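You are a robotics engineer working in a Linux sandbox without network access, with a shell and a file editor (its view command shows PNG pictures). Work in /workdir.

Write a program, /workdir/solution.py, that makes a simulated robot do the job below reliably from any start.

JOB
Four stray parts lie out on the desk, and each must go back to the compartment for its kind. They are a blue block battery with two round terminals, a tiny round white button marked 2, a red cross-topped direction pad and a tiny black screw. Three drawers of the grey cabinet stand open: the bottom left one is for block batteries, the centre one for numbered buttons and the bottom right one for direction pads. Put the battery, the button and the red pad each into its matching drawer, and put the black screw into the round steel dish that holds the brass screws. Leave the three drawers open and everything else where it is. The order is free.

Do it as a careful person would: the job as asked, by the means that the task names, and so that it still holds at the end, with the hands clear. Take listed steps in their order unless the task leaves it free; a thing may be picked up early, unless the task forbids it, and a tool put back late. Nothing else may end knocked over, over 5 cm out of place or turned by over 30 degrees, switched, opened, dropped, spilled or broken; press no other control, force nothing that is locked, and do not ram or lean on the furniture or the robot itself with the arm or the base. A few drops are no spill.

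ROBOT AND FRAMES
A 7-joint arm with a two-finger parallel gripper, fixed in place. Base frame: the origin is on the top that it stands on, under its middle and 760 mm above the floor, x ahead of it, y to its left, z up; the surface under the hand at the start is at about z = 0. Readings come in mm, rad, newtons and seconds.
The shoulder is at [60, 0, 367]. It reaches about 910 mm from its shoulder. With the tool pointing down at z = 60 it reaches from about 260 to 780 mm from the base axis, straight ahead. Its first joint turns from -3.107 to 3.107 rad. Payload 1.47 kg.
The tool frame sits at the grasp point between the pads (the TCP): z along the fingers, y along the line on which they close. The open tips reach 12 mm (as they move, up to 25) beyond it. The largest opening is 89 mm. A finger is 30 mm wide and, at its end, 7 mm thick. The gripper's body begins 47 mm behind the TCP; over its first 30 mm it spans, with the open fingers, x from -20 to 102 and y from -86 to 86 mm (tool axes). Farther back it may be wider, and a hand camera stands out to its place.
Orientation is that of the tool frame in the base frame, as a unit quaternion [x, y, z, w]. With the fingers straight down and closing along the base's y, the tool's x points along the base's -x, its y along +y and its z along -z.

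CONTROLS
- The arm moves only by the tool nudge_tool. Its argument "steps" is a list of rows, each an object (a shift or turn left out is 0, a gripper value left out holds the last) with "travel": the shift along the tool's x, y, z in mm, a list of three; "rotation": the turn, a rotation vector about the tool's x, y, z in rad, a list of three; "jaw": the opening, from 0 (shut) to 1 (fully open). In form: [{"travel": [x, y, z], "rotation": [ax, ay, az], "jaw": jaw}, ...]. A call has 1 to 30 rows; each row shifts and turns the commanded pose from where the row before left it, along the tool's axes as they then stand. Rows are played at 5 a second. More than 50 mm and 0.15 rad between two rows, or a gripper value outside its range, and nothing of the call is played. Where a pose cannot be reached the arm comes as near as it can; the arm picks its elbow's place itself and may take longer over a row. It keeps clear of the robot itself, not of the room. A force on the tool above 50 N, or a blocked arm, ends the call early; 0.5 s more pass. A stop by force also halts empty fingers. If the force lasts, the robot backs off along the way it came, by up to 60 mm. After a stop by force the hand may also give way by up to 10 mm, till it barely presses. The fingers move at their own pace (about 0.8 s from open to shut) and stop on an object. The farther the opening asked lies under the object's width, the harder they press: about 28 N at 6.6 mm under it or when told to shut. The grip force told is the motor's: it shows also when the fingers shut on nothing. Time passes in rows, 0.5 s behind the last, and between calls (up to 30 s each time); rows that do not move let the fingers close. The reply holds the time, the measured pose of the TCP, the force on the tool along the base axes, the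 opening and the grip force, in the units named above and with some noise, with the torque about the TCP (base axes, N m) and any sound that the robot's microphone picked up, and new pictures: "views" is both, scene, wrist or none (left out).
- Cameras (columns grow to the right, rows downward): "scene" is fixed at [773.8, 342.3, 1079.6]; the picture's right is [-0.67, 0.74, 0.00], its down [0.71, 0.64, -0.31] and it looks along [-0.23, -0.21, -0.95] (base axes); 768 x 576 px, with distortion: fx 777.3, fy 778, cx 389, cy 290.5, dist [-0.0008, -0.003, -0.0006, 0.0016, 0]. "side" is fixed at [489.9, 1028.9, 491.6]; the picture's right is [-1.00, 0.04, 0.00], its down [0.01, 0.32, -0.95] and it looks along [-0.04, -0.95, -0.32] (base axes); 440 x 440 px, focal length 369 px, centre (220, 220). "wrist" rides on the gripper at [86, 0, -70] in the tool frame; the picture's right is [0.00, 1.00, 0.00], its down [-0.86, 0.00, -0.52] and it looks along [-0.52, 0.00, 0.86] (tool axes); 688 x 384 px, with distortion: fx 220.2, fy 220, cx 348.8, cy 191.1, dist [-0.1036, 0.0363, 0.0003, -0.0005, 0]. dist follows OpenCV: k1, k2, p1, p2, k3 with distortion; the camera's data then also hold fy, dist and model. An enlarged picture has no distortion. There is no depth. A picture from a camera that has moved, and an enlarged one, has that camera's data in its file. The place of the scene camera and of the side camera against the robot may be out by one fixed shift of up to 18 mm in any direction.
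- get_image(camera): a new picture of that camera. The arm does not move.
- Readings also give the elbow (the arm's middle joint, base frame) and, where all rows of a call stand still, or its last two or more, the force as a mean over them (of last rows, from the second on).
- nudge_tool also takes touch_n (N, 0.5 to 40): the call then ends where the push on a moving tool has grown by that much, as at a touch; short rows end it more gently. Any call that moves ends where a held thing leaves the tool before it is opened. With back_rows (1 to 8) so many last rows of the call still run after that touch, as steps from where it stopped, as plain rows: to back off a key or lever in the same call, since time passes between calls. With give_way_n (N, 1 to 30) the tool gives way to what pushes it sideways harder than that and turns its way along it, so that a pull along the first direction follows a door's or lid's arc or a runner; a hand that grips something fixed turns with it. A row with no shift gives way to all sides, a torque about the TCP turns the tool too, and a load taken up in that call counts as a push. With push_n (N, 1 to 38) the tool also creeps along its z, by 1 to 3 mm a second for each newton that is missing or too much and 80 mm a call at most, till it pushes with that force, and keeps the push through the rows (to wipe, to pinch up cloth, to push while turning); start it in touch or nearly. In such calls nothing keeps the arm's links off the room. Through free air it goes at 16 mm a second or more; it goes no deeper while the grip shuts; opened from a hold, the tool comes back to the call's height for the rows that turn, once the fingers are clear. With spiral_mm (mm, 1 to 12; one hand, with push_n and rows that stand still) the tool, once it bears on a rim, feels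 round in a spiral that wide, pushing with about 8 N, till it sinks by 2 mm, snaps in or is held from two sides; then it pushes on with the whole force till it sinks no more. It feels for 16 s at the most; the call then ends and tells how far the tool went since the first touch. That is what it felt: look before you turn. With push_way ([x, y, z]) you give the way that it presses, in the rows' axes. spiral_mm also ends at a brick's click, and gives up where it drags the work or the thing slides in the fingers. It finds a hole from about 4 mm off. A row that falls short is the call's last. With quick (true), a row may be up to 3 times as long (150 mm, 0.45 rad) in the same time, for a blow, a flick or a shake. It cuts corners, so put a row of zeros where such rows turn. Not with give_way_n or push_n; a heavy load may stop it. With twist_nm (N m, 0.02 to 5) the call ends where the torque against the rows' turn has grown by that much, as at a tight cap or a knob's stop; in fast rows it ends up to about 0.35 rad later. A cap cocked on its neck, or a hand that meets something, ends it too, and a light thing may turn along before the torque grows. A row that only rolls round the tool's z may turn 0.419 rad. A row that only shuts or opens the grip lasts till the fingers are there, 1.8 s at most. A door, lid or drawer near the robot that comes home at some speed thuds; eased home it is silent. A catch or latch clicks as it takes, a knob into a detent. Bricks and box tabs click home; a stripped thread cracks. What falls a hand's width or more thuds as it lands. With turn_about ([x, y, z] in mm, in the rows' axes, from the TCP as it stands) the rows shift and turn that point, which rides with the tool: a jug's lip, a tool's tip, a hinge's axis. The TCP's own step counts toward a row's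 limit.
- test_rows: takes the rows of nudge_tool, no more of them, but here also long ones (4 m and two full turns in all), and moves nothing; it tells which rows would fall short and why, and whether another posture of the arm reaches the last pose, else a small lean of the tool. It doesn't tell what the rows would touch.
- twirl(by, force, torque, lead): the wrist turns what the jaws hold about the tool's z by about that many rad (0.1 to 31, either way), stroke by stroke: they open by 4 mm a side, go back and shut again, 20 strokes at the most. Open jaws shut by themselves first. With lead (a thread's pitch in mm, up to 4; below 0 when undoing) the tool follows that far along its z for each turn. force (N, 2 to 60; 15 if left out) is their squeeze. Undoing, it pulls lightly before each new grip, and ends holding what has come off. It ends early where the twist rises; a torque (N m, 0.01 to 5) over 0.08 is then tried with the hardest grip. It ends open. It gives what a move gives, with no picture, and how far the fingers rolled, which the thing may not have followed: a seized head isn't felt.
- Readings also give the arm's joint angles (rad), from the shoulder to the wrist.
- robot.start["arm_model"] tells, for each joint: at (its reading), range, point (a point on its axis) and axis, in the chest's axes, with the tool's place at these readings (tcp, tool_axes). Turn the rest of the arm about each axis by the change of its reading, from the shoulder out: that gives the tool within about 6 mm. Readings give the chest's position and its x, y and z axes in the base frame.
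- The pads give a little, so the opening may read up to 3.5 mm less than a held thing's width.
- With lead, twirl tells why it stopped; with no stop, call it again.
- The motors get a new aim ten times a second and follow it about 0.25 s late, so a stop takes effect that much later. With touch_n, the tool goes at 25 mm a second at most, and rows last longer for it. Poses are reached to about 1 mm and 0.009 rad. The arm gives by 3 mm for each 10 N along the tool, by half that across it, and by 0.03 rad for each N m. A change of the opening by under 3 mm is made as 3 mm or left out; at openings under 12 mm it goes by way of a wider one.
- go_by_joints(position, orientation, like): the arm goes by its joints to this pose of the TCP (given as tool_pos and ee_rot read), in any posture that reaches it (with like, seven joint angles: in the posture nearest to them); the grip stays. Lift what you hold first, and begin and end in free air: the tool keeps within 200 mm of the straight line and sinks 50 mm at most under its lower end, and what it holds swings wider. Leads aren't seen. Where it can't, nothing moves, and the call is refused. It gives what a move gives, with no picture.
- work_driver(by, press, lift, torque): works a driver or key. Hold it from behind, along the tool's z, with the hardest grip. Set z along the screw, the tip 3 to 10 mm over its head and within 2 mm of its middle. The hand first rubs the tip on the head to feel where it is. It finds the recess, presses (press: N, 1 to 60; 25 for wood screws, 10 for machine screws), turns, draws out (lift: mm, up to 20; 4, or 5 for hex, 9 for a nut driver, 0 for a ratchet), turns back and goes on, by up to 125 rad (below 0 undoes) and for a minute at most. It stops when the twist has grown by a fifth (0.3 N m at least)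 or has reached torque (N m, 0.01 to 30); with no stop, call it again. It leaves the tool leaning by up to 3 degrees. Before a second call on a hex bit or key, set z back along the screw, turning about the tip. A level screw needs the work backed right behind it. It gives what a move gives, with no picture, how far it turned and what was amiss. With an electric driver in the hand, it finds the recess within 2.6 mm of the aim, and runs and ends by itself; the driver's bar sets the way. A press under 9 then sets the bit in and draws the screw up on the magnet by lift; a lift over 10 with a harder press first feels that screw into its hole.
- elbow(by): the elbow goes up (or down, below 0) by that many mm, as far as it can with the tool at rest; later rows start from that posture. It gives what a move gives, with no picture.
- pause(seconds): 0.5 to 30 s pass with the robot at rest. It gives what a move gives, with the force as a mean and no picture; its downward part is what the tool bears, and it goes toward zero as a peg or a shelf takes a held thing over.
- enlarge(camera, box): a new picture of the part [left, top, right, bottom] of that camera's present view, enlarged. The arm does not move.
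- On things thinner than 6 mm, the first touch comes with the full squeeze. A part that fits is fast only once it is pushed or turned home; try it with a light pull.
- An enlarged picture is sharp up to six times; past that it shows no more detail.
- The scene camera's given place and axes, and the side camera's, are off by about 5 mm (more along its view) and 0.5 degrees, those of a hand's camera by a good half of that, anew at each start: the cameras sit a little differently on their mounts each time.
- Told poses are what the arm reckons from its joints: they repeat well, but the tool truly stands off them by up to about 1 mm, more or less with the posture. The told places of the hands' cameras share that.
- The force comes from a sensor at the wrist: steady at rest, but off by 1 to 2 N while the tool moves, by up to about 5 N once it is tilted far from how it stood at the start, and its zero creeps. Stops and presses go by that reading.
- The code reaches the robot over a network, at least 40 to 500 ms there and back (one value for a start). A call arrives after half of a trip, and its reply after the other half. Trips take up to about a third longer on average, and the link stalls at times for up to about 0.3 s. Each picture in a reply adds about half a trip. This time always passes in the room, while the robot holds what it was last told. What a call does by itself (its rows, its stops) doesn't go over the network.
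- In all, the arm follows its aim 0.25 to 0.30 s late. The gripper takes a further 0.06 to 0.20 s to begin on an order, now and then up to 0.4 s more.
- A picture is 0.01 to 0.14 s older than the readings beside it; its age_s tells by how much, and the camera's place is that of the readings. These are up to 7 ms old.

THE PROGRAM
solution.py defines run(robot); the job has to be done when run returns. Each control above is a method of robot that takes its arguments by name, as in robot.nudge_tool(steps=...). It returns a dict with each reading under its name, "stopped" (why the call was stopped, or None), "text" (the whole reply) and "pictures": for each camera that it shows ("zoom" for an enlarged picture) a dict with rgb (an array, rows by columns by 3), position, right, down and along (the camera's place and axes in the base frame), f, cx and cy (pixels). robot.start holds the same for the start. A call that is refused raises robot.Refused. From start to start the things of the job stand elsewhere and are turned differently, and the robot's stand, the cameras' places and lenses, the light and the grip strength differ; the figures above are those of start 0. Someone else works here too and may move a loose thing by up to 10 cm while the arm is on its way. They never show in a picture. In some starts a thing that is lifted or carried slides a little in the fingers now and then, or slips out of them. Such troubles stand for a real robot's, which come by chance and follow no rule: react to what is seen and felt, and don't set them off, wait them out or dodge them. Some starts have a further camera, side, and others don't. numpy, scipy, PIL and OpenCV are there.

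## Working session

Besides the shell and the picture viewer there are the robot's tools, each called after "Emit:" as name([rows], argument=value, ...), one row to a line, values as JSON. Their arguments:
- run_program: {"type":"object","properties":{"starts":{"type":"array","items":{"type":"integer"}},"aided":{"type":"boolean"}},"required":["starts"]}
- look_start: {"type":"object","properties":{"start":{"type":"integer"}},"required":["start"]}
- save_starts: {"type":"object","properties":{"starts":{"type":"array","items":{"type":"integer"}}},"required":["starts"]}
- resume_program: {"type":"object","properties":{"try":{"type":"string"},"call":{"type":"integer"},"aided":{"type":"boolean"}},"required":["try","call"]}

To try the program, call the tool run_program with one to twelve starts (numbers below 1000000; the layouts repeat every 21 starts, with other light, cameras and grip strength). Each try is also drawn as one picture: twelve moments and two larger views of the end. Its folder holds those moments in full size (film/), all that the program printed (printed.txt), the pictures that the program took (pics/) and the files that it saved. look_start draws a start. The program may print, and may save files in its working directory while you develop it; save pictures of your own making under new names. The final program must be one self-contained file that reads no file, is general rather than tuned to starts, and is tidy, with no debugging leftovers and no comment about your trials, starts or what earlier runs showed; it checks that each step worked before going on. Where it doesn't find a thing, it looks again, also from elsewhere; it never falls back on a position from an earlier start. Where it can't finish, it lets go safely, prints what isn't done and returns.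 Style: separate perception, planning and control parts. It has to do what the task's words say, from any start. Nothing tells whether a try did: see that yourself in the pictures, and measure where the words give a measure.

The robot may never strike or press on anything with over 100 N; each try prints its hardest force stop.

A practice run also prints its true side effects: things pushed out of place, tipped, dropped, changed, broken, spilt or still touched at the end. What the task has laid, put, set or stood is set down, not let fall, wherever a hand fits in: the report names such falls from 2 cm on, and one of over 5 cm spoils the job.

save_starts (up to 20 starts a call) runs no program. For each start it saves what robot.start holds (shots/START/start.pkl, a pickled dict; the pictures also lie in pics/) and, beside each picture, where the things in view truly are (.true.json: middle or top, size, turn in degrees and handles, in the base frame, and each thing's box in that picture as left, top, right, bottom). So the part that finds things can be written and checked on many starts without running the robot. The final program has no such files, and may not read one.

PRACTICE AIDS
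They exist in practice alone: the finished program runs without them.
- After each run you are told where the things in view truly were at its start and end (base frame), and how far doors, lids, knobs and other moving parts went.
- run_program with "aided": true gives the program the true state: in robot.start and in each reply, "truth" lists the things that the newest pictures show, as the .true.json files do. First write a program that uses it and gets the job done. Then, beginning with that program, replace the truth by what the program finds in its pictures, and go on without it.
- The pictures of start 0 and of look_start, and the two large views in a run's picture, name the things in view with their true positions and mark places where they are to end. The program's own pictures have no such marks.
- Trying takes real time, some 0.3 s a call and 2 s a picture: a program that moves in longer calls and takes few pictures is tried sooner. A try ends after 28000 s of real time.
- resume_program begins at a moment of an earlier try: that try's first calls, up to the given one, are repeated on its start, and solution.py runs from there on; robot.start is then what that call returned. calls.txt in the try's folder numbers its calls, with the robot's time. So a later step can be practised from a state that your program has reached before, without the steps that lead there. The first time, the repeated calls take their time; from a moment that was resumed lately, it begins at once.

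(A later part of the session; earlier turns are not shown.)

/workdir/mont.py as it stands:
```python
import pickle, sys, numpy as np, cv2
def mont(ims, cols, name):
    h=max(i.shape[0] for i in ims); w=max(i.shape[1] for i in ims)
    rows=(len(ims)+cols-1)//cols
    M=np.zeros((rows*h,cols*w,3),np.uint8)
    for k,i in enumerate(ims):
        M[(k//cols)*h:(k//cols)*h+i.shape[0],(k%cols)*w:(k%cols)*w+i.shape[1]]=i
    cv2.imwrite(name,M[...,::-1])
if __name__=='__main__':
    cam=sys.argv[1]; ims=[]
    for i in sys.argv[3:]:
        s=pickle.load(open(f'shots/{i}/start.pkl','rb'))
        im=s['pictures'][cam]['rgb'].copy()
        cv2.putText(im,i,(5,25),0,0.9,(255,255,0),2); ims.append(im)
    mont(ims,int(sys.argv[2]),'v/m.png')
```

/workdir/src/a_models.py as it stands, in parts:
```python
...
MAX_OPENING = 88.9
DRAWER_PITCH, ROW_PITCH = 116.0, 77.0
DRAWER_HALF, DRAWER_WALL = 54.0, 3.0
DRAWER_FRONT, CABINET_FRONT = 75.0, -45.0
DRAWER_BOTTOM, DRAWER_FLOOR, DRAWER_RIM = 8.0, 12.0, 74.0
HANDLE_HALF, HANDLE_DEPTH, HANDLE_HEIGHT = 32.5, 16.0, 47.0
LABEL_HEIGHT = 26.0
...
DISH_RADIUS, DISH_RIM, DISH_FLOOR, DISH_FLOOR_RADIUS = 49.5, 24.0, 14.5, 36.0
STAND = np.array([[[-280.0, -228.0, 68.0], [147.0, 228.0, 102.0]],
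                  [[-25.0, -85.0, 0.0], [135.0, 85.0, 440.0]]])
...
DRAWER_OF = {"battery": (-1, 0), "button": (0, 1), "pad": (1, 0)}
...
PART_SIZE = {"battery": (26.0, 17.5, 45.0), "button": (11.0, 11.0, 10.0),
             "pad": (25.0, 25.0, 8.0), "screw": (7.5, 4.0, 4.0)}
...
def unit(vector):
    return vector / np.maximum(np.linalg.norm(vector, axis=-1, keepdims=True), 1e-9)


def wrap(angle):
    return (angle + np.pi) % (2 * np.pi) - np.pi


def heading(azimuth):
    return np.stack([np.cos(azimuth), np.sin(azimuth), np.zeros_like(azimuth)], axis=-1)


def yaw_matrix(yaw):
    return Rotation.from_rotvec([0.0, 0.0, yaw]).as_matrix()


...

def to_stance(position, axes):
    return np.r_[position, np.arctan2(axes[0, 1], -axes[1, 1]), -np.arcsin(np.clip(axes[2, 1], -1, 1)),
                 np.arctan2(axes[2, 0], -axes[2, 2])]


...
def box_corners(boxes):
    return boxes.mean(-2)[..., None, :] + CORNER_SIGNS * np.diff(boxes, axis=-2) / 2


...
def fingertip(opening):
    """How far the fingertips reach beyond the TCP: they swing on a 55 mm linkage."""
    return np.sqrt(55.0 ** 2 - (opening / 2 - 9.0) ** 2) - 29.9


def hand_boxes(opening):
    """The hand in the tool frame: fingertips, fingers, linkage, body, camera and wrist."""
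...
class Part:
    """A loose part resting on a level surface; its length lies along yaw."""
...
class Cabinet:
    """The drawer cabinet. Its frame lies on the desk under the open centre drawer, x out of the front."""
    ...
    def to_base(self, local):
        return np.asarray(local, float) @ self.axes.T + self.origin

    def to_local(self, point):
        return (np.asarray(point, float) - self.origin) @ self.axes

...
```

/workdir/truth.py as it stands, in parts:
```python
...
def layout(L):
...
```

```bash
cd /workdir; cat > src/b_perception.py <<'E'
# ======================================================================================================
# Perception
# ======================================================================================================

class View:
    """A picture with its camera. For the hand's camera, `tool` is the TCP, its axes and the opening."""

    def __init__(self, picture, tool=None, mount_error=np.zeros(3)):
        self.rgb = picture["rgb"]
        self.axes = np.array([picture["right"], picture["down"], picture["along"]], float).T
        self.told_position = np.array(picture["position"], float)
        self.focal = np.array([picture["f"], picture.get("fy") or picture["f"]], float)
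        self.centre = np.array([picture["cx"], picture["cy"]], float)
        self.distortion = picture.get("dist")
        self.tool = tool
        self.mount_error = mount_error

    @property
    def position(self):
        return self.told_position + (0.0 if self.tool is None else self.tool[1] @ self.mount_error)

    @property
    def size(self):
        return np.array(self.rgb.shape[1::-1])

    def project(self, points):
        """Pixels of points; those behind or far beside the camera come out far outside the picture."""
        local = (np.asarray(points, float) - self.position) @ self.axes
        flat = local[..., :2] / np.maximum(local[..., 2:], 1e-3)
        square = np.minimum((flat ** 2).sum(-1, keepdims=True), 9.0)
        if self.distortion is not None:
            flat = flat * (1 + self.distortion[0] * square + self.distortion[1] * square ** 2)
        return np.where(local[..., 2:] > 1.0, np.clip(flat * self.focal + self.centre, -1e4, 1e4), -1e4)

    def on_level(self, pixels, height):
        """Where the rays of pixels of an undistorted picture meet a level plane."""
        flat = (np.asarray(pixels, float) - self.centre) / self.focal
        rays = np.concatenate([flat, np.ones_like(flat[..., :1])], axis=-1) @ self.axes.T
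        return self.position + rays * (height - self.position[2]) / np.minimum(rays[..., 2:], -1e-3)

    def mm_per_pixel(self, points):
        return (np.asarray(points) - self.position) @ self.axes[:, 2] / self.focal[0]

    def sample(self, image, points, border=0.0):
        """Values of an image of this view at a grid of points."""
        pixels = self.project(points).astype(np.float32)
        return cv2.remap(image, pixels[..., 0], pixels[..., 1], cv2.INTER_LINEAR, borderValue=(border,) * 3)

    def logs(self, blur=0.8):
        """Logarithms of the three colours: their differences depend little on the amount of light."""
        return np.log(cv2.GaussianBlur(self.rgb.astype(np.float32), (0, 0), blur) + 10)

    def outline(self, corner_sets):
        """Mask of the pixels that convex bodies cover."""
        mask = np.zeros(self.rgb.shape[:2], np.uint8)
        for corners in corner_sets:
            ahead = corners[(corners - self.position) @ self.axes[:, 2] > 5]
            if len(ahead) >= 3:
                cv2.fillConvexPoly(mask, cv2.convexHull((self.project(ahead) * 8).astype(np.int32)), 1, shift=3)
        return mask > 0

    def hand_mask(self):
        if self.tool is None:
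            return np.zeros(self.rgb.shape[:2], bool)
        tcp, axes, opening = self.tool
        boxes = hand_boxes(opening)[:13] + np.array([[-2.0], [2.0]])
        return self.outline(box_corners(boxes) @ axes.T + tcp)

    def sees(self, points, cabinet=None, hollow=None):
        """Which points lie in the picture and are hidden neither by the hand nor by the cabinet."""
        pixels = self.project(points).round().astype(int)
        seen = ((pixels >= 2) & (pixels < self.size - 2)).all(-1)
        pixels = np.clip(pixels, 0, self.size - 1)
        seen &= ~self.hand_mask()[pixels[..., 1], pixels[..., 0]]
        if cabinet is not None:
            seen &= ~sight_blocked(cabinet.to_local(self.position), cabinet.to_local(points),
                                   cabinet.boxes(hollow) + np.array([[0.8], [-0.8]]))
        return seen


def sight_blocked(eyes, points, boxes):
    """Whether the lines from eyes to points pass through any of the axis-aligned boxes."""
    inverse = 1 / np.where(np.abs(points - eyes) < 1e-6, 1e-6, points - eyes)
    blocked = np.zeros(inverse.shape[:-1], bool)
    for low, high in boxes:
        first, second = (low - eyes) * inverse, (high - eyes) * inverse
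        enter, leave = np.minimum(first, second).max(-1), np.maximum(first, second).min(-1)
        blocked |= (enter < leave) & (enter < 1) & (leave > 0)
    return blocked


class Raster:
    """A square grid on a level plane; rows run along y and columns along x."""

    def __init__(self, centre, half_width, cell):
        self.cell = cell
        self.count = int(2 * half_width / cell) + 1
        self.corner = np.asarray(centre, float)[:2] - half_width

    def points(self, height):
        x, y = np.meshgrid(*(start + self.cell * np.arange(self.count) for start in self.corner))
        return np.stack([x, y, np.full_like(x, height)], axis=-1)

    def index(self, points):
        cells = np.clip(((points[..., :2] - self.corner) / self.cell + 0.5).astype(int), 0, self.count - 1)
        return cells[..., 1], cells[..., 0]


def disc(radius):
    size = 2 * max(int(round(radius)), 0) + 1
    return cv2.getStructuringElement(cv2.MORPH_ELLIPSE, (size, size))


def morph(mask, operation, radius):
    return cv2.morphologyEx(mask.astype(np.uint8), operation, disc(radius)) > 0


def local_background(logs, pixels):
    """Median of a log image over windows about `pixels` wide."""
    shrink = max(pixels / 31, 1.0)
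    small = cv2.resize(logs, None, fx=1 / shrink, fy=1 / shrink, interpolation=cv2.INTER_AREA)
    coded = np.clip((small - 2.2) * 72 + 0.5, 0, 255).astype(np.uint8)
    median = cv2.medianBlur(coded, int(pixels / shrink) | 1).astype(np.float32) / 72 + 2.2
    return cv2.resize(median, logs.shape[1::-1], interpolation=cv2.INTER_LINEAR)


def sample_lines(lines, spacing):
    """Points along line segments, with their directions."""
    points, directions = [], []
    for start, end in np.array(lines, float):
        count = max(int(np.linalg.norm(end - start) / spacing), 3)
        points.append(np.linspace(start, end, count))
        directions.append(np.tile(unit(end - start), (count, 1)))
    return np.concatenate(points), np.concatenate(directions)


def fit_edges(views, model, start, spread, reaches, visible):
    """Move a model's edges onto the edges of pictures.

    model(view, parameters) gives points on its edges and their directions, visible(view, points,
    parameters) tells which of them to use, and `reaches` are the distances searched in successive
    rounds. Returns the parameters and the share of the visible points that found an edge.
    """
    start = np.array(start, float)
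    parameters, images = start, [view.logs() for view in views]
    for reach in reaches:
        matches, tried = [], 0
        for view, image in zip(views, images):
            points, directions = model(view, parameters)
            used = np.flatnonzero(visible(view, points, parameters))
            pixels, scale = view.project(points[used]), view.mm_per_pixel(points[used])
            normals = unit(view.project(points[used] + directions[used]) - pixels)[:, ::-1] * [-1, 1]
            offsets = np.linspace(-1, 1, 41) * np.maximum(reach / scale, 2.0)[:, None]
            sides = [pixels[:, None] + (offsets + side)[..., None] * normals[:, None] for side in (-0.8, 0.8)]
            before, after = ([map_coordinates(image[..., c], [s[..., 1], s[..., 0]], order=1, mode="nearest")
                              for c in range(3)] for s in sides)
            step = np.linalg.norm(np.array(after) - before, axis=0)
            best = (step * np.exp(-0.7 * np.linspace(-1, 1, 41) ** 2)).argmax(1)
            rows = np.arange(len(used))
            found = (step[rows, best] > 0.08) & (best > 1) & (best < 39)
            targets = pixels + offsets[rows, best, None] * normals
            matches.append((view, used[found], targets[found], normals[found] * scale[found, None]))
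            tried += len(used)

        def misses(values):
            return np.concatenate([((view.project(model(view, values)[0][used]) - targets) * normals).sum(1)
                                   for view, used, targets, normals in matches])

        parameters = least_squares(lambda values: np.r_[misses(values), (values - start) / spread], parameters,
                                   loss="cauchy", f_scale=reach / 4, x_scale=spread).x
    return parameters, (np.abs(misses(parameters)) < 0.5 * reaches[-1]).sum() / max(tried, 30)


def measure_mount_error(views):
    """Offset of the hand's camera from its told place, in tool axes, from the outline of the fingers."""
    def model(view, error):
        tcp, axes, opening = view.tool
        half, tip, lines = opening / 2, fingertip(opening), []
        for side in (-1, 1):
            lines += [[(x, side * (half + y), tip + z) for x, y, z in line] for line in FINGER_OUTLINE]
        points, directions = sample_lines(lines, 1.5)
        return (points - error + view.mount_error) @ axes.T + tcp, directions @ axes.T

    def visible(view, points, _):
        return ((view.project(points) > 8) & (view.project(points) < view.size - 8)).all(-1)

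    def darkness(error):
        """Contrast between a fringe just outside the outline and one just inside it."""
        total = 0.0
        for view, image in zip(views, images):
            points, directions = model(view, error)
            pixels = view.project(points)
            normals = unit(view.project(points + directions) - pixels)[:, ::-1] * [-1, 1]
            normals *= np.repeat([-1, 1], len(points) // 2)[:, None] * 0.8 / view.mm_per_pixel(points)[:, None]
            outer, inner = (map_coordinates(image, (pixels + side * normals).T[::-1], order=1, mode="nearest")
                            for side in (1, -1))
            total += np.clip(outer - inner, -0.6, 0.6).sum()
        return total

    images = [view.logs(2.0).mean(-1) for view in views]
    coarse = max((np.array(error) for error in product(np.arange(-6, 6.1, 1.5), repeat=3)), key=darkness)
    return fit_edges(views, model, coarse, np.full(3, 3.0), (1.5, 1.0, 0.7), visible)


def guess_cabinet(views, around=np.zeros(3), half_width=1000.0, cell=4.0, yaws=np.radians(np.arange(0, 360, 3))):
    """The cabinet pose that best explains the yellow drawer labels, and how many labels support it."""
    raster, probe = Raster(around, half_width, cell), Cabinet(np.zeros(3), 0.0)
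    rows = []
    for row in range(3):
        grid, evidence = raster.points(LABEL_HEIGHT + row * ROW_PITCH), 0.0
        for view in views:
            red, green, blue = np.moveaxis(view.logs(), -1, 0)
            yellow = view.sample(green - blue - np.abs(red - green), grid)
            yellow = cv2.GaussianBlur(yellow, (0, 0), 4.0 / cell)
            yellow = cv2.morphologyEx(yellow, cv2.MORPH_TOPHAT, np.ones((int(70 / cell),) * 2, np.uint8))
            evidence = np.maximum(evidence, np.tanh(np.maximum(yellow - 0.03, 0) / 0.12))
        rows.append(evidence)
    best = (-np.inf, None)
    for yaw in yaws:
        score = 0.0
        for drawer in product((-1, 0, 1), (0, 1, 2)):
            for aside, weight in ((-17, 0.5), (17, 0.5), (-48, -0.4), (48, -0.4)):
                shift = yaw_matrix(yaw)[:2, :2] @ [probe.front(drawer), drawer[0] * DRAWER_PITCH + aside]
                score = score + weight * np.roll(rows[drawer[1]], -np.round(shift / cell).astype(int), (1, 0))
        origins = raster.points(0.0)
        score[origins @ heading(yaw) > -150] = -np.inf
        peak = np.unravel_index(score.argmax(), score.shape)
        best = max(best, (score[peak], Cabinet(origins[peak], yaw)), key=lambda item: item[0])
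    return best[1], best[0]


def drawer_lines(cabinet, drawer):
    y, z, front = drawer[0] * DRAWER_PITCH, drawer[1] * ROW_PITCH, cabinet.front(drawer)
    lines = [[(front, y - 45, z + height), (front, y + 45, z + height)] for height in (DRAWER_BOTTOM, DRAWER_RIM)]
    for edge in (y - DRAWER_HALF, y + DRAWER_HALF):
        lines.append([(front - 1.5, edge, z + DRAWER_BOTTOM + 5), (front - 1.5, edge, z + DRAWER_RIM - 5)])
        lines.append([(max(front - 100, CABINET_FRONT + 2), edge, z + DRAWER_RIM), (front - 7, edge, z + DRAWER_RIM)])
    lip = front + HANDLE_DEPTH
    return lines + [[(lip, y - 28, z + HANDLE_HEIGHT), (lip, y + 28, z + HANDLE_HEIGHT)]]


def fit_cabinet(views, guess, reaches=(6.0, 4.0, 2.5, 2.0)):
    """Refine a cabinet pose on the edges of its open drawers; also gives the share of edges found."""
    points, directions = sample_lines(sum((drawer_lines(guess, d) for d in DRAWER_OF.values()), []), 5.0)

    def posed(values):
        return replace(guess, origin=np.r_[values[:2], 0.0], yaw=values[2])

    def model(_, values):
        return posed(values).to_base(points), directions @ posed(values).axes.T

    values, share = fit_edges(views, model, np.r_[guess.origin[:2], guess.yaw], np.array([10, 10, 0.06]), reaches,
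                              lambda view, edge, values: view.sees(edge, posed(values)))
    return posed(values), share


def measure_wood(views, cabinet):
    """The desk's colour as log(red / green) and log(green / blue), from the area before the cabinet."""
    grid = Raster(cabinet.to_base([280, 80, 0]), 160, 8.0).points(0.0)
    logs = np.concatenate([view.sample(view.logs(), grid)[view.sees(grid)] for view in views])
    return -np.median(np.diff(logs, axis=1), axis=0)


def wood_mask(view, wood):
    """Pixels with the desk's hue, be they shaded or paled by a sheen."""
    logs = view.logs(1.2)
    tint = -np.diff(logs, axis=-1) - wood
    paler, off_hue = -tint.sum(-1), tint[..., 0] - tint[..., 1]
    light = logs.mean(-1)
    return (paler < 0.22) & (paler > -0.35) & (np.abs(off_hue) < 0.14) & (light > np.median(light) - 1.3)


def part_mask(view, kind, wood, scale):
    """Pixels with the colour of a kind of part; `scale` is mm per pixel."""
    logs = view.logs(max(0.6, 0.25 / scale))
    if kind == "battery":
        mask = (logs[..., 2] - logs[..., 0] + wood.sum() > 0.8) & (logs[..., 2] - logs[..., 1] + wood[1] > 0.4)
    elif kind == "pad":
        mask = logs[..., 0] - logs[..., 1] - wood[0] > 0.45
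    else:
        contrast = logs - local_background(logs, (45 if kind == "button" else 22) / scale)
        if kind == "button":
            mask = (contrast[..., 2] - contrast[..., 0] > 0.14) & (contrast[..., 2] > 0.03)
        else:
            mask = contrast.mean(-1) < np.interp(scale, (0.3, 1.0), (-0.7, -0.35))
        mask = morph(mask, cv2.MORPH_CLOSE, (1.5 if kind == "button" else 0.7) / scale)
    return mask & ~view.hand_mask()


def blobs(mask, smallest, largest):
    """Connected regions of a mask within a range of pixel counts, as (pixels, mask of the region)."""
    count, labels, stats, _ = cv2.connectedComponentsWithStats(mask.astype(np.uint8))
    for label in range(1, count):
        if smallest <= stats[label, cv2.CC_STAT_AREA] <= largest:
            region = labels == label
            yield np.argwhere(region)[:, ::-1], region


def likeness(measured, low, high):
    """1 within a range, falling off outside of it."""
    return float(np.exp(-(np.log(max(measured, 1e-3) / np.clip(measured, low, high)) / 0.25) ** 2))


def measure_small_part(view, kind, pixels, region, is_wood):
    size = PART_SIZE[kind]
    spots = view.on_level(pixels, size[2] / 2)
    centre, scale = spots.mean(0), float(view.mm_per_pixel(spots.mean(0)))
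    variances, directions = np.linalg.eigh(np.cov(spots[:, :2].T) + np.eye(2) * scale ** 2 / 12)
    width, length = np.sqrt(16 * variances)
    widths, lengths = {"button": ((9, 14), (9, 19)), "pad": ((19, 28), (22, 33)),
                       "screw": ((2.2, 4.5 + scale), (6.5 - 2 * scale, 10 + scale))}[kind]
    ring = morph(region, cv2.MORPH_DILATE, 7 / scale) & ~morph(region, cv2.MORPH_DILATE, 3 / scale) & ~view.hand_mask()
    lies_free = np.interp(is_wood[ring].mean() if ring.any() else 0.0, (0.2, 0.7), (0, 1))
    quality = likeness(width, *widths) * likeness(length, *lengths) * lies_free
    return Part(kind, centre, np.arctan2(directions[1, 1], directions[0, 1]), size, quality)


def measure_battery(view, pixels, region, cabinet):
    """Fit the block, standing or lying, to a blue region; the quality is how well the outlines agree."""
    spot = view.on_level(pixels.mean(0), 15.0)
    scale = float(view.mm_per_pixel(spot))
    step = max(int(0.6 / scale), 1)
    low = np.maximum(pixels.min(0) - int(25 / scale), 0)
    high = np.minimum(pixels.max(0) + int(25 / scale), view.size)
    grid = np.mgrid[low[1]:high[1]:step, low[0]:high[0]:step]
    blue = region[grid[0], grid[1]]
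    visible = blue | view.sees(view.on_level(np.moveaxis(grid[::-1], 0, -1), 15.0), cabinet)
    solid = morph(blue, cv2.MORPH_CLOSE, 5 / (scale * step))

    def block(values, size):
        return Part("battery", np.r_[values[:2], size[2] / 2], values[2] / 15, size)

    def covered(part):
        mask = np.zeros(blue.shape, np.uint8)
        corners = (view.project(part.corners()) - low) / step
        return (cv2.fillConvexPoly(mask, cv2.convexHull((corners * 16).astype(np.int32)), 1, shift=4) > 0) & visible

    def mismatch(values, size):
        mask = covered(block(values, size))
        return 1 - (mask & solid).sum() / max((mask | solid).sum(), 1)

    length, width, height = PART_SIZE["battery"]
    fits = []
    for size in ((length, width, height), (height, length, width), (height, width, length)):
        x, y, _ = view.on_level(pixels.mean(0), size[2] / 2)
        starts = sorted((np.array([x, y, 15 * yaw]) for yaw in np.arange(0, np.pi, np.pi / 12)),
                        key=lambda values: mismatch(values, size))
        for start in starts[:3]:
            options = {"initial_simplex": start + 2.5 * np.eye(4, 3), "xatol": 0.2, "fatol": 0.003}
            fit = minimize(mismatch, start, (size,), method="Nelder-Mead", options=options)
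            fits.append((fit.fun, block(fit.x, size)))
    error, part = min(fits, key=lambda fit: fit[0])
    blue_share = blue[covered(part)].mean() if covered(part).any() else 0.0
    return replace(part, quality=float(np.interp(error, (0.17, 0.4), (1, 0)) * np.interp(blue_share, (0.5, 0.68), (0, 1))))


def find_parts(view, kind, wood, cabinet, near=None):
    """Things on the desk that may be a part of this kind, the likeliest first."""
    aim = view.on_level(view.size / 2, 0.0) if near is None else near
    scale = float(view.mm_per_pixel(aim))
    smallest, largest = {"battery": (200, 3000), "button": (35, 330), "pad": (200, 1000), "screw": (4, 70)}[kind]
    is_wood, parts = wood_mask(view, wood), []
    for pixels, region in blobs(part_mask(view, kind, wood, scale), smallest / scale ** 2, largest / scale ** 2):
        spot = view.on_level(pixels.mean(0), PART_SIZE[kind][2] / 3)
        cut_off = (pixels.min(0) < 1).any() or (pixels.max(0) > view.size - 2).any()
        if cut_off or np.linalg.norm(spot[:2]) > 1000 or not view.sees(spot, cabinet):
            continue
        if kind == "battery":
            parts.append(measure_battery(view, pixels, region, cabinet))
        else:
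            parts.append(measure_small_part(view, kind, pixels, region, is_wood))
    return sorted((part for part in parts if part.quality > 0.1), key=lambda part: -part.quality)


def guess_dishes(view, wood, cabinet):
    """Places where a colourless disc of the dish's size lies on the desk, as (quality, centre)."""
    raster = Raster(view.on_level(view.size / 2, 0.0), 500, 2.5)
    grid = raster.points(DISH_RIM)
    seen = view.sees(grid, cabinet) & ~sight_blocked(view.position, grid, STAND[:1] + np.array([[4.0], [-4.0]]))
    tint = -np.diff(view.logs(1.2), axis=-1) - wood
    steel = (tint.sum(-1) < -0.17) & (tint.sum(-1) > -0.6) & (tint[..., 0] > -0.38)
    is_steel = view.sample(steel.astype(np.float32), grid)
    is_wood = view.sample(wood_mask(view, wood).astype(np.float32), grid)
    distance = np.hypot(*np.mgrid[-30:31, -30:31]) * raster.cell

    def share(values, kernel):
        def total(image):
            return cv2.filter2D(image.astype(np.float32), -1, kernel.astype(np.float32))
        return total(values * seen) / np.maximum(total(seen), 0.45 * kernel.sum())

    score = share(is_steel, distance < DISH_RADIUS) * share(is_wood, (distance > DISH_RADIUS + 3) & (distance < 68))
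    peaks = (score > 0.3) & (score == cv2.dilate(score, disc(20)))
    return sorted(zip(score[peaks], grid[peaks]), key=lambda item: -item[0])


def fit_dish(view, guess):
    """Centre of the dish's rim near a guess, or None where no such rim shows."""
    angles = np.linspace(0, 2 * np.pi, 90, endpoint=False)

    def model(_, values):
        return np.r_[values, DISH_RIM] + DISH_RADIUS * heading(angles), heading(angles + np.pi / 2)

    centre, share = fit_edges([view], model, guess[:2], np.full(2, 20.0), (12.0, 8.0, 4.0, 2.5),
                              lambda seen_by, points, _: seen_by.sees(points))
    return np.r_[centre, DISH_RIM] if share > 0.6 else None


def floor_things(view, raster, height, usable):
    """Mask of what lies on a plain floor: whatever differs from its surroundings in light or colour."""
    logs = view.sample(view.logs(1.0), raster.points(height), border=3.0)
    _, nearest = cv2.distanceTransformWithLabels((~usable).astype(np.uint8), cv2.DIST_L2, 3,
                                                 labelType=cv2.DIST_LABEL_PIXEL)
    filled = logs[usable][nearest - 1] if usable.any() else logs
    contrast = filled - local_background(filled, 45 / raster.cell)
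    tint = np.diff(filled, axis=-1)
    coloured = np.linalg.norm(tint - np.median(tint[usable], axis=0), axis=-1) > 0.25
    things = ((np.abs(contrast.mean(-1)) > 0.2) | coloured) & usable
    return morph(morph(things, cv2.MORPH_CLOSE, 2 / raster.cell), cv2.MORPH_OPEN, 1 / raster.cell)


class Clutter:
    """Loose things as a height map, stored as the distance to the outline at each of a few heights."""

    def __init__(self, raster, layers):
        self.raster, self.layers = raster, []
        for top, mask in layers:
            outside, inside = (cv2.distanceTransform(side.astype(np.uint8), cv2.DIST_L2, 3) for side in (~mask, mask))
            self.layers.append((top, np.clip(outside - inside, -200, 200) * raster.cell))

    def gap(self, points):
        cells = self.raster.index(points)
        return np.min([np.maximum(distance[cells], points[..., 2] - top) for top, distance in self.layers], axis=0)


class DeskMap:
    """Which patches of the desk are bare, as last seen."""

    def __init__(self, cabinet, wood):
        self.raster, self.wood = Raster(np.zeros(3), 950, 2.5), wood
        self.grid = self.raster.points(0.0)
        self.covered = np.zeros(self.grid.shape[:2], bool)
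        self.steepness = np.zeros(self.grid.shape[:2])
        self.cabinet = cabinet

    def add(self, view):
        """Take in a view wherever it looks down about as steeply as the views before it, or more so."""
        steepness = unit(view.position - self.grid)[..., 2]
        pixels = view.project(self.grid)
        fresh = ((pixels > 0) & (pixels < view.size)).all(-1) & (steepness > np.maximum(self.steepness - 0.1, 0.7))
        points = self.grid[fresh]
        fresh[fresh] = view.sees(points, self.cabinet) & ~sight_blocked(view.position, points, STAND)
        bare = view.sample(wood_mask(view, self.wood).astype(np.float32), self.grid) > 0.5
        self.covered[fresh], self.steepness[fresh] = ~bare[fresh], steepness[fresh]

    def clutter(self, without=None):
        """The map as obstacles, apart from one part; the wider a thing is, the taller it is taken to be."""
        covered = morph(self.covered, cv2.MORPH_OPEN, 1)
        if without is not None:
            reach = np.hypot(*without.size[:2]) / 2 + 4 + without.size[2] / 5
            covered &= np.linalg.norm(self.grid[..., :2] - without.centre[:2], axis=-1) > reach
        layers = [(14.0, covered)]
        for top, radius in ((30.0, 20.0), (60.0, 45.0)):
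            layers.append((top, morph(covered, cv2.MORPH_OPEN, radius / self.raster.cell)))
        return Clutter(self.raster, layers)


E
python3 - <<'E'
s=open('/workdir/src/a_models.py').read()
s=s.replace('''DRAWER_PITCH, ROW_PITCH = 116.0''','''# The edges of a finger that the hand's camera sees against the desk, as (x, out from the pad, on from the tip).
FINGER_OUTLINE = [[(16, 14.3, -34), (16, 14.3, -14)], [(16, 7.5, -9), (16, 7.5, -1.5)], [(16, 7, 0), (16, 2.5, 0)],
                  [(12, 0, -0.8), (-10, 0, -0.8)], [(-15, 0, -6), (-15, 0, -34)]]
DRAWER_PITCH, ROW_PITCH = 116.0''')
open('/workdir/src/a_models.py','w').write(s)
E
cat > t2.py <<'E'
for f in('a_models','b_perception'): exec(open(f'src/{f}.py').read())
import pickle,truth,time
from base import pose
from mont import mont
np.set_printoptions(suppress=True,precision=2,linewidth=200)
S=pickle.load(open('runs/004_start0/S.pkl','rb'));d=np.load('mount0.npy')
# finger outline offsets under the multi-view calibration of start 0
r=S['fing'];p,R=r['pose'];c=dict(r['pictures']['zoom']);dR=Rotation.from_rotvec(R@d[3:]/1000).as_matrix()
for k in('right','down','along'): c[k]=dR@c[k]
v=View(c,(p,R,r['w']),d[:3]);im=v.logs().mean(-1);tip=fingertip(r['w']);print(tip)
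for line in FINGER_OUTLINE:
  out=[]
  for side in(-1,1):
    P,D=sample_lines([[(x,side*(r['w']/2+y),tip+z) for x,y,z in line]],1);P=P@R.T+p;q=v.project(P);N=unit(v.project(P+D@R.T)-q)[:,::-1]*[-1,1]*side
    s=np.arange(-12,12,.1);Q=q[:,None]+s[None,:,None]*N[:,None];pr=map_coordinates(np.exp(im),[Q[...,1],Q[...,0]],order=1);g=np.gradient(cv2.GaussianBlur(pr,(15,1),4),axis=1)
    o=s[np.abs(g).argmax(1)]*v.mm_per_pixel(P);out.append((np.median(o[:len(o)//2]).round(2),np.median(o[len(o)//2:]).round(2),np.sign(g[len(g)//2,np.abs(g[len(g)//2]).argmax()])))
  print(line,np.array(out).tolist())
t=time.time();print(measure_mount_error([View(r['pictures']['zoom'],(p,R,r['w']))]),d,time.time()-t)
for i in range(0,40):
    s=pickle.load(open(f'shots/{i}/start.pkl','rb'));dd,o,u,_=truth.layout(i%21);t=time.time();out=[]
    for cams in(('scene','side','wrist'),('scene','wrist')):
        cab,sc=guess_cabinet([View(s['pictures'][k]) for k in cams],cell=6.0);out+=['%.1f err %.0f %.0f'%(sc,np.linalg.norm(cab.origin[:2]-o),np.degrees(wrap(cab.yaw-np.arctan2(u[1],u[0]))))]
    print(i,out,'%.1fs'%(time.time()-t))
E
python3 t2.py
```

```text
12.235228728464257
[(16, 14.3, -34), (16, 14.3, -14)] [[-1.6, -0.25, -1.0], [-0.22, -1.07, -1.0]]
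[(16, 7.5, -9), (16, 7.5, -1.5)] [[1.31, 1.26, 1.0], [0.91, 0.87, 1.0]]
[(16, 7, 0), (16, 2.5, 0)] [[1.14, 1.08, 1.0], [1.03, 1.03, 1.0]]
[(12, 0, -0.8), (-10, 0, -0.8)] [[0.02, -0.0, 1.0], [0.61, 0.57, 1.0]]
[(-15, 0, -6), (-15, 0, -34)] [[-1.56, -1.61, 1.0], [-1.15, -1.11, 1.0]]
(array([-1.98, -2.44,  1.53]), np.float64(0.6862745098039216)) [ 1.79 -2.8   2.25  2.2  -4.91 -1.86] 0.3406693935394287
0 ['6.4 err 38 0', '5.4 err 6 0'] 1.0s
1 ['6.8 err 55 3', '4.0 err 14 0'] 0.9s
2 ['6.8 err 20 0', '4.9 err 490 36'] 1.0s
3 ['4.8 err 2 0', '3.6 err 477 36'] 1.0s
4 ['4.9 err 9 0', '3.8 err 9 0'] 1.0s
5 ['7.7 err 30 0', '4.4 err 6 0'] 1.0s
6 ['6.1 err 30 0', '4.5 err 558 15'] 1.0s
7 ['3.9 err 14 0', '4.2 err 4 0'] 0.9s
8 ['7.8 err 9 3', '7.9 err 9 6'] 1.0s
9 ['7.6 err 38 0', '7.5 err 25 0'] 1.0s
10 ['6.4 err 13 3', '6.4 err 13 0'] 1.0s
11 ['8.0 err 9 0', '3.6 err 565 0'] 1.0s
12 ['6.0 err 29 0', '4.5 err 390 -63'] 1.0s
13 ['7.6 err 27 0', '7.2 err 37 -3'] 1.0s
14 ['6.2 err 38 0', '3.8 err 581 9'] 1.0s
15 ['7.8 err 12 0', '7.8 err 6 -3'] 1.1s
16 ['4.5 err 571 24', '4.2 err 516 -48'] 1.1s
17 ['7.5 err 6 3', '3.3 err 373 141'] 1.1s
18 ['7.4 err 12 0', '7.7 err 12 0'] 1.1s
19 ['8.3 err 8 0', '3.3 err 486 39'] 1.1s
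20 ['6.7 err 39 3', '5.2 err 9 0'] 1.1s
21 ['4.6 err 989 -93', '4.3 err 814 0'] 1.0s
22 ['6.9 err 48 -3', '5.6 err 9 0'] 1.0s
23 ['7.1 err 17 -3', '3.5 err 448 87'] 1.0s
24 ['7.3 err 34 -3', '3.6 err 101 0'] 1.0s
25 ['6.0 err 7 0', '4.1 err 353 9'] 1.0s
26 ['7.2 err 6 0', '5.5 err 6 0'] 0.9s
27 ['6.3 err 27 0', '4.7 err 12 0'] 0.9s
28 ['7.6 err 20 0', '5.2 err 8 0'] 1.0s
29 ['7.1 err 5 3', '6.6 err 6 -3'] 1.0s
30 ['8.1 err 26 0', '7.6 err 46 -3'] 1.0s
31 ['8.4 err 6 -3', '8.6 err 18 -3'] 1.1s
32 ['7.1 err 45 0', '3.8 err 600 36'] 1.0s
33 ['4.9 err 9 0', '4.2 err 521 -57'] 1.0s
34 ['7.4 err 38 0', '7.9 err 38 3'] 1.0s
35 ['6.6 err 12 0', '4.8 err 6 0'] 1.0s
36 ['7.7 err 9 3', '6.9 err 14 0'] 1.0s
37 ['5.1 err 19 0', '4.1 err 561 -9'] 1.0s
38 ['6.6 err 24 -3', '3.9 err 354 66'] 1.0s
39 ['7.7 err 50 0', '5.6 err 7 0'] 1.1s
```

```bash
cd /workdir; ls; cat src/a_models.py
```

```text
base.py
expl.py
expl2.py
meas.py
meas2.py
mont.py
mount0.npy
pics
runs
shots
solution.py
src
start0
summ.py
t1.py
t2.py
truth.py
v
"""Put four stray parts back: battery, button and direction pad into their drawers, screw into the dish.

Sections: models (shapes of the hand, the cabinet and the parts), perception (pictures to poses),
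planning (poses to collision-free motions), control (motions to robot calls) and the job itself.
Lengths are in mm and angles in rad, in the base frame unless a name says otherwise.

A "stance" is a tool pose as six numbers: x, y, z, azimuth of the tool's x, roll of the closing line
out of the level, and tilt about the closing line (roll = tilt = 0: fingers straight down).
"""
from dataclasses import dataclass, replace
from itertools import product

import cv2
import numpy as np
from scipy.ndimage import map_coordinates
from scipy.optimize import least_squares, minimize
from scipy.spatial.transform import Rotation

# ======================================================================================================
# Models
# ======================================================================================================

UP = np.array([0.0, 0.0, 1.0])
CORNER_SIGNS = np.array(list(product((-1.0, 1.0), repeat=3)))

MAX_OPENING = 88.9
# The edges of a finger that the hand's camera sees against the desk, as (x, out from the pad, on from the tip).
FINGER_OUTLINE = [[(16, 14.3, -34), (16, 14.3, -14)], [(16, 7.5, -9), (16, 7.5, -1.5)], [(16, 7, 0), (16, 2.5, 0)],
                  [(12, 0, -0.8), (-10, 0, -0.8)], [(-15, 0, -6), (-15, 0, -34)]]
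DRAWER_PITCH, ROW_PITCH = 116.0, 77.0
DRAWER_HALF, DRAWER_WALL = 54.0, 3.0
DRAWER_FRONT, CABINET_FRONT = 75.0, -45.0
DRAWER_BOTTOM, DRAWER_FLOOR, DRAWER_RIM = 8.0, 12.0, 74.0
HANDLE_HALF, HANDLE_DEPTH, HANDLE_HEIGHT = 32.5, 16.0, 47.0
LABEL_HEIGHT = 26.0
CABINET_HALF, CABINET_TOP = 181.0, 238.0
DISH_RADIUS, DISH_RIM, DISH_FLOOR, DISH_FLOOR_RADIUS = 49.5, 24.0, 14.5, 36.0
STAND = np.array([[[-280.0, -228.0, 68.0], [147.0, 228.0, 102.0]],
                  [[-25.0, -85.0, 0.0], [135.0, 85.0, 440.0]]])

# (column, row) of each part's drawer; columns count to the right as one faces the cabinet.
DRAWER_OF = {"battery": (-1, 0), "button": (0, 1), "pad": (1, 0)}
CENTRE_DRAWER = DRAWER_OF["button"]
# Length, width and height of each part as it normally rests; the battery's is without its terminals.
PART_SIZE = {"battery": (26.0, 17.5, 45.0), "button": (11.0, 11.0, 10.0),
             "pad": (25.0, 25.0, 8.0), "screw": (7.5, 4.0, 4.0)}


class Trouble(Exception):
    """A step did not work; the message says what was noticed."""


def unit(vector):
    return vector / np.maximum(np.linalg.norm(vector, axis=-1, keepdims=True), 1e-9)


def wrap(angle):
    return (angle + np.pi) % (2 * np.pi) - np.pi


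def heading(azimuth):
    return np.stack([np.cos(azimuth), np.sin(azimuth), np.zeros_like(azimuth)], axis=-1)


def yaw_matrix(yaw):
    return Rotation.from_rotvec([0.0, 0.0, yaw]).as_matrix()


def attitude(stance):
    """Rotation matrices of one or many stances."""
    return Rotation.from_euler("ZXY", stance[..., 3:] + [0.0, np.pi, 0.0]).as_matrix()


def to_stance(position, axes):
    return np.r_[position, np.arctan2(axes[0, 1], -axes[1, 1]), -np.arcsin(np.clip(axes[2, 1], -1, 1)),
                 np.arctan2(axes[2, 0], -axes[2, 2])]


def shifted(stance, shift):
    moved = np.array(stance, float)
    moved[..., :3] += shift
    return moved


def box(x, y, z):
    """An axis-aligned box as [lowest corner, highest corner]."""
    return np.sort(np.array([x, y, z], float).T, axis=0)


def box_corners(boxes):
    return boxes.mean(-2)[..., None, :] + CORNER_SIGNS * np.diff(boxes, axis=-2) / 2


def box_edge_points(boxes, spacing):
    points = []
    for corners in box_corners(boxes):
        for i, bit in product(range(8), (1, 2, 4)):
            if not i & bit:
                count = int(np.linalg.norm(corners[i + bit] - corners[i]) / spacing) + 2
                points.append(np.linspace(corners[i], corners[i + bit], count))
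    return np.unique(np.concatenate(points).round(1), axis=0)


def fingertip(opening):
    """How far the fingertips reach beyond the TCP: they swing on a 55 mm linkage."""
    return np.sqrt(55.0 ** 2 - (opening / 2 - 9.0) ** 2) - 29.9


def hand_boxes(opening):
    """The hand in the tool frame: fingertips, fingers, linkage, body, camera and wrist."""
    half, tip = opening / 2, fingertip(opening)
    finger = [(15.5, half, half + 7.5, 11, 0), (16, half, half + 15, 44, 11), (15, half - 2, half + 22, 54, 44),
              (15, half - 4, half + 31, 72, 54), (7.5, half + 20, half + 40, 80, 62),
              (7.5, 40, min(half + 52, 86), 95, 69)]
    boxes = [box((-x, x), (side * y0, side * y1), (tip - back, tip - front))
             for x, y0, y1, back, front in finger for side in (-1, 1)]
    boxes += [box((-23, 29), (-52, 52), (-75, -45)), box((-31, 34), (-52, 52), (-110, -75)),
              box((-39, 39), (-50, 50), (-150, -110)), box((-58, -30), (-22, 22), (-123, -82)),
              box((73, 111), (-16, 16), (-104, -67)), box((34, 75), (-6, 6), (-131, -94)),
              box((-42, 42), (-42, 42), (-295, -150))]
    return np.array(boxes)


@dataclass
class Part:
    """A loose part resting on a level surface; its length lies along yaw."""
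    kind: str
    centre: np.ndarray
    yaw: float
    size: tuple
    quality: float = 1.0

    @property
    def floor(self):
        return self.centre[2] - self.size[2] / 2

    @property
    def is_round(self):
        return self.size[0] == self.size[1]

    def corners(self):
        return self.centre + (CORNER_SIGNS * self.size / 2) @ yaw_matrix(self.yaw).T


@dataclass
class Cabinet:
    """The drawer cabinet. Its frame lies on the desk under the open centre drawer, x out of the front."""
    origin: np.ndarray
    yaw: float
    pushed_in: float = 0.0

    @property
    def axes(self):
        return yaw_matrix(self.yaw)

    @property
    def outward(self):
        return heading(self.yaw)

    def to_base(self, local):
        return np.asarray(local, float) @ self.axes.T + self.origin

    def to_local(self, point):
        return (np.asarray(point, float) - self.origin) @ self.axes

    def front(self, drawer):
        if drawer not in DRAWER_OF.values():
            return CABINET_FRONT
        return DRAWER_FRONT - (self.pushed_in if drawer == CENTRE_DRAWER else 0.0)

    def inside(self, drawer):
        """The part of an open drawer's inside that stands out of the cabinet, in the cabinet's frame."""
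        y, z, half = drawer[0] * DRAWER_PITCH, drawer[1] * ROW_PITCH, DRAWER_HALF - DRAWER_WALL
        return box((CABINET_FRONT, self.front(drawer) - DRAWER_WALL), (y - half, y + half),
                   (z + DRAWER_FLOOR, z + DRAWER_RIM))

    def boxes(self, hollow=None, handles=True):
        """Solid boxes in the cabinet's frame; the drawer `hollow` is given by its three walls instead."""
        boxes = [box((-215, CABINET_FRONT), (-CABINET_HALF, CABINET_HALF), (0, CABINET_TOP))]
        for drawer in product((-1, 0, 1), (0, 1, 2)):
            y, z, front = drawer[0] * DRAWER_PITCH, drawer[1] * ROW_PITCH, self.front(drawer)
            width, height = (y - DRAWER_HALF, y + DRAWER_HALF), (z + DRAWER_BOTTOM, z + DRAWER_RIM)
            if handles or drawer != CENTRE_DRAWER:
                boxes.append(box((front, front + HANDLE_DEPTH), (y - HANDLE_HALF, y + HANDLE_HALF),
                                 (z + HANDLE_HEIGHT - 7, z + HANDLE_HEIGHT + 6)))
            if drawer == hollow:
                boxes.append(box((front - DRAWER_WALL, front), width, height))
                boxes += [box((CABINET_FRONT, front), (edge, edge - side * DRAWER_WALL), height)
                          for side, edge in zip((-1, 1), width)]
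            elif drawer in DRAWER_OF.values():
                boxes.append(box((CABINET_FRONT, front), width, height))
        return np.array(boxes)

    @staticmethod
    def keep_out():
        """Room left to the wall with what stands along it, and to the shelf over the cabinet."""
        return np.array([box((-900, -90), (-2000, 2000), (0, 1500)), box((-900, 15), (-2000, 2000), (560, 1500))])


class ArmModel:
    """Kinematics of the arm, from the joint axes that the robot reports."""

    def __init__(self, start):
        model = start["arm_model"]
        chest, chest_axes = np.array(start["chest position"]), np.array(start["chest axes"])
        self.reference = np.array(model["at"])
        self.limits = np.array(model["range"]).T
        self.points = np.array(model["point"]) @ chest_axes + chest
        self.axes = unit(np.array(model["axis"]) @ chest_axes)
        self.tcp = np.array(model["tcp"]) @ chest_axes + chest
        self.tool = Rotation.from_matrix((np.array(model["tool_axes"]) @ chest_axes).T).as_matrix()
        self.shoulder = self.points[1]
        elbow, wrist = self.points[3], self.points[5]
        self.span = np.linalg.norm(elbow - self.shoulder) + np.linalg.norm(wrist - elbow)
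        to_wrist = (wrist - self.tcp) @ self.tool
        self.wrist_back, self.wrist_aside = -to_wrist[2], np.hypot(*to_wrist[:2])

    def forward(self, joints):
        """TCP, tool axes, and a point on and the direction of each joint's axis."""
        turns = Rotation.from_rotvec(self.axes * (joints - self.reference)[:, None]).as_matrix()
        rotation, shift, points, axes = np.eye(3), np.zeros(3), [], []
        for turn, point, axis in zip(turns, self.points, self.axes):
            points.append(rotation @ point + shift)
            axes.append(rotation @ axis)
            rotation = rotation @ turn
            shift = points[-1] - rotation @ point
        return rotation @ self.tcp + shift, rotation @ self.tool, np.array(points), np.array(axes)

    def follow(self, joints, stance):
        """Joint angles near `joints` that put the tool at a nearby stance, or None."""
        goal_axes = attitude(stance)
        for step in range(25):
            tcp, tool, points, axes = self.forward(joints)
            error = np.r_[stance[:3] - tcp, 250 * Rotation.from_matrix(goal_axes @ tool.T).as_rotvec()]
            if step and np.linalg.norm(error) < 1.0:
                return joints
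            jacobian = np.vstack([np.cross(axes, tcp - points).T, 250 * axes.T])
            inverse = jacobian.T @ np.linalg.inv(jacobian @ jacobian.T + 25 * np.eye(6))
            relax = -joints * [0, 0, 0.15, 0, 0.03, 0, 0.01] * (step < 2)
            change = inverse @ error + relax - inverse @ (jacobian @ relax)
            change *= min(1.0, 0.3 / max(np.abs(change).max(), 1e-9))
            joints = np.clip(joints + change, self.limits[0] + 0.05, self.limits[1] - 0.05)
        return None

    def wrist(self, stances):
        """Where the wrist joint would be, and how far the last joint would be turned from its middle."""
        axes = attitude(stances)
        along = axes[..., 2]
        behind = stances[..., :3] - self.wrist_back * along
        inward = self.shoulder - behind
        aside = unit(inward - along * (inward * along).sum(-1, keepdims=True))
        return behind + self.wrist_aside * aside, np.arccos(np.clip(-(aside * axes[..., 0]).sum(-1), -1, 1))

    def strain(self, stances):
        """Zero for stances comfortably within reach, growing roughly in mm outside of it."""
        wrist, twist = self.wrist(stances)
        distance = np.linalg.norm(wrist - self.shoulder, axis=-1)
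        return (np.maximum(distance - (self.span - 6), 0) + np.maximum(185 - distance, 0)
                + 100 * np.maximum(twist - 2.75, 0))
```

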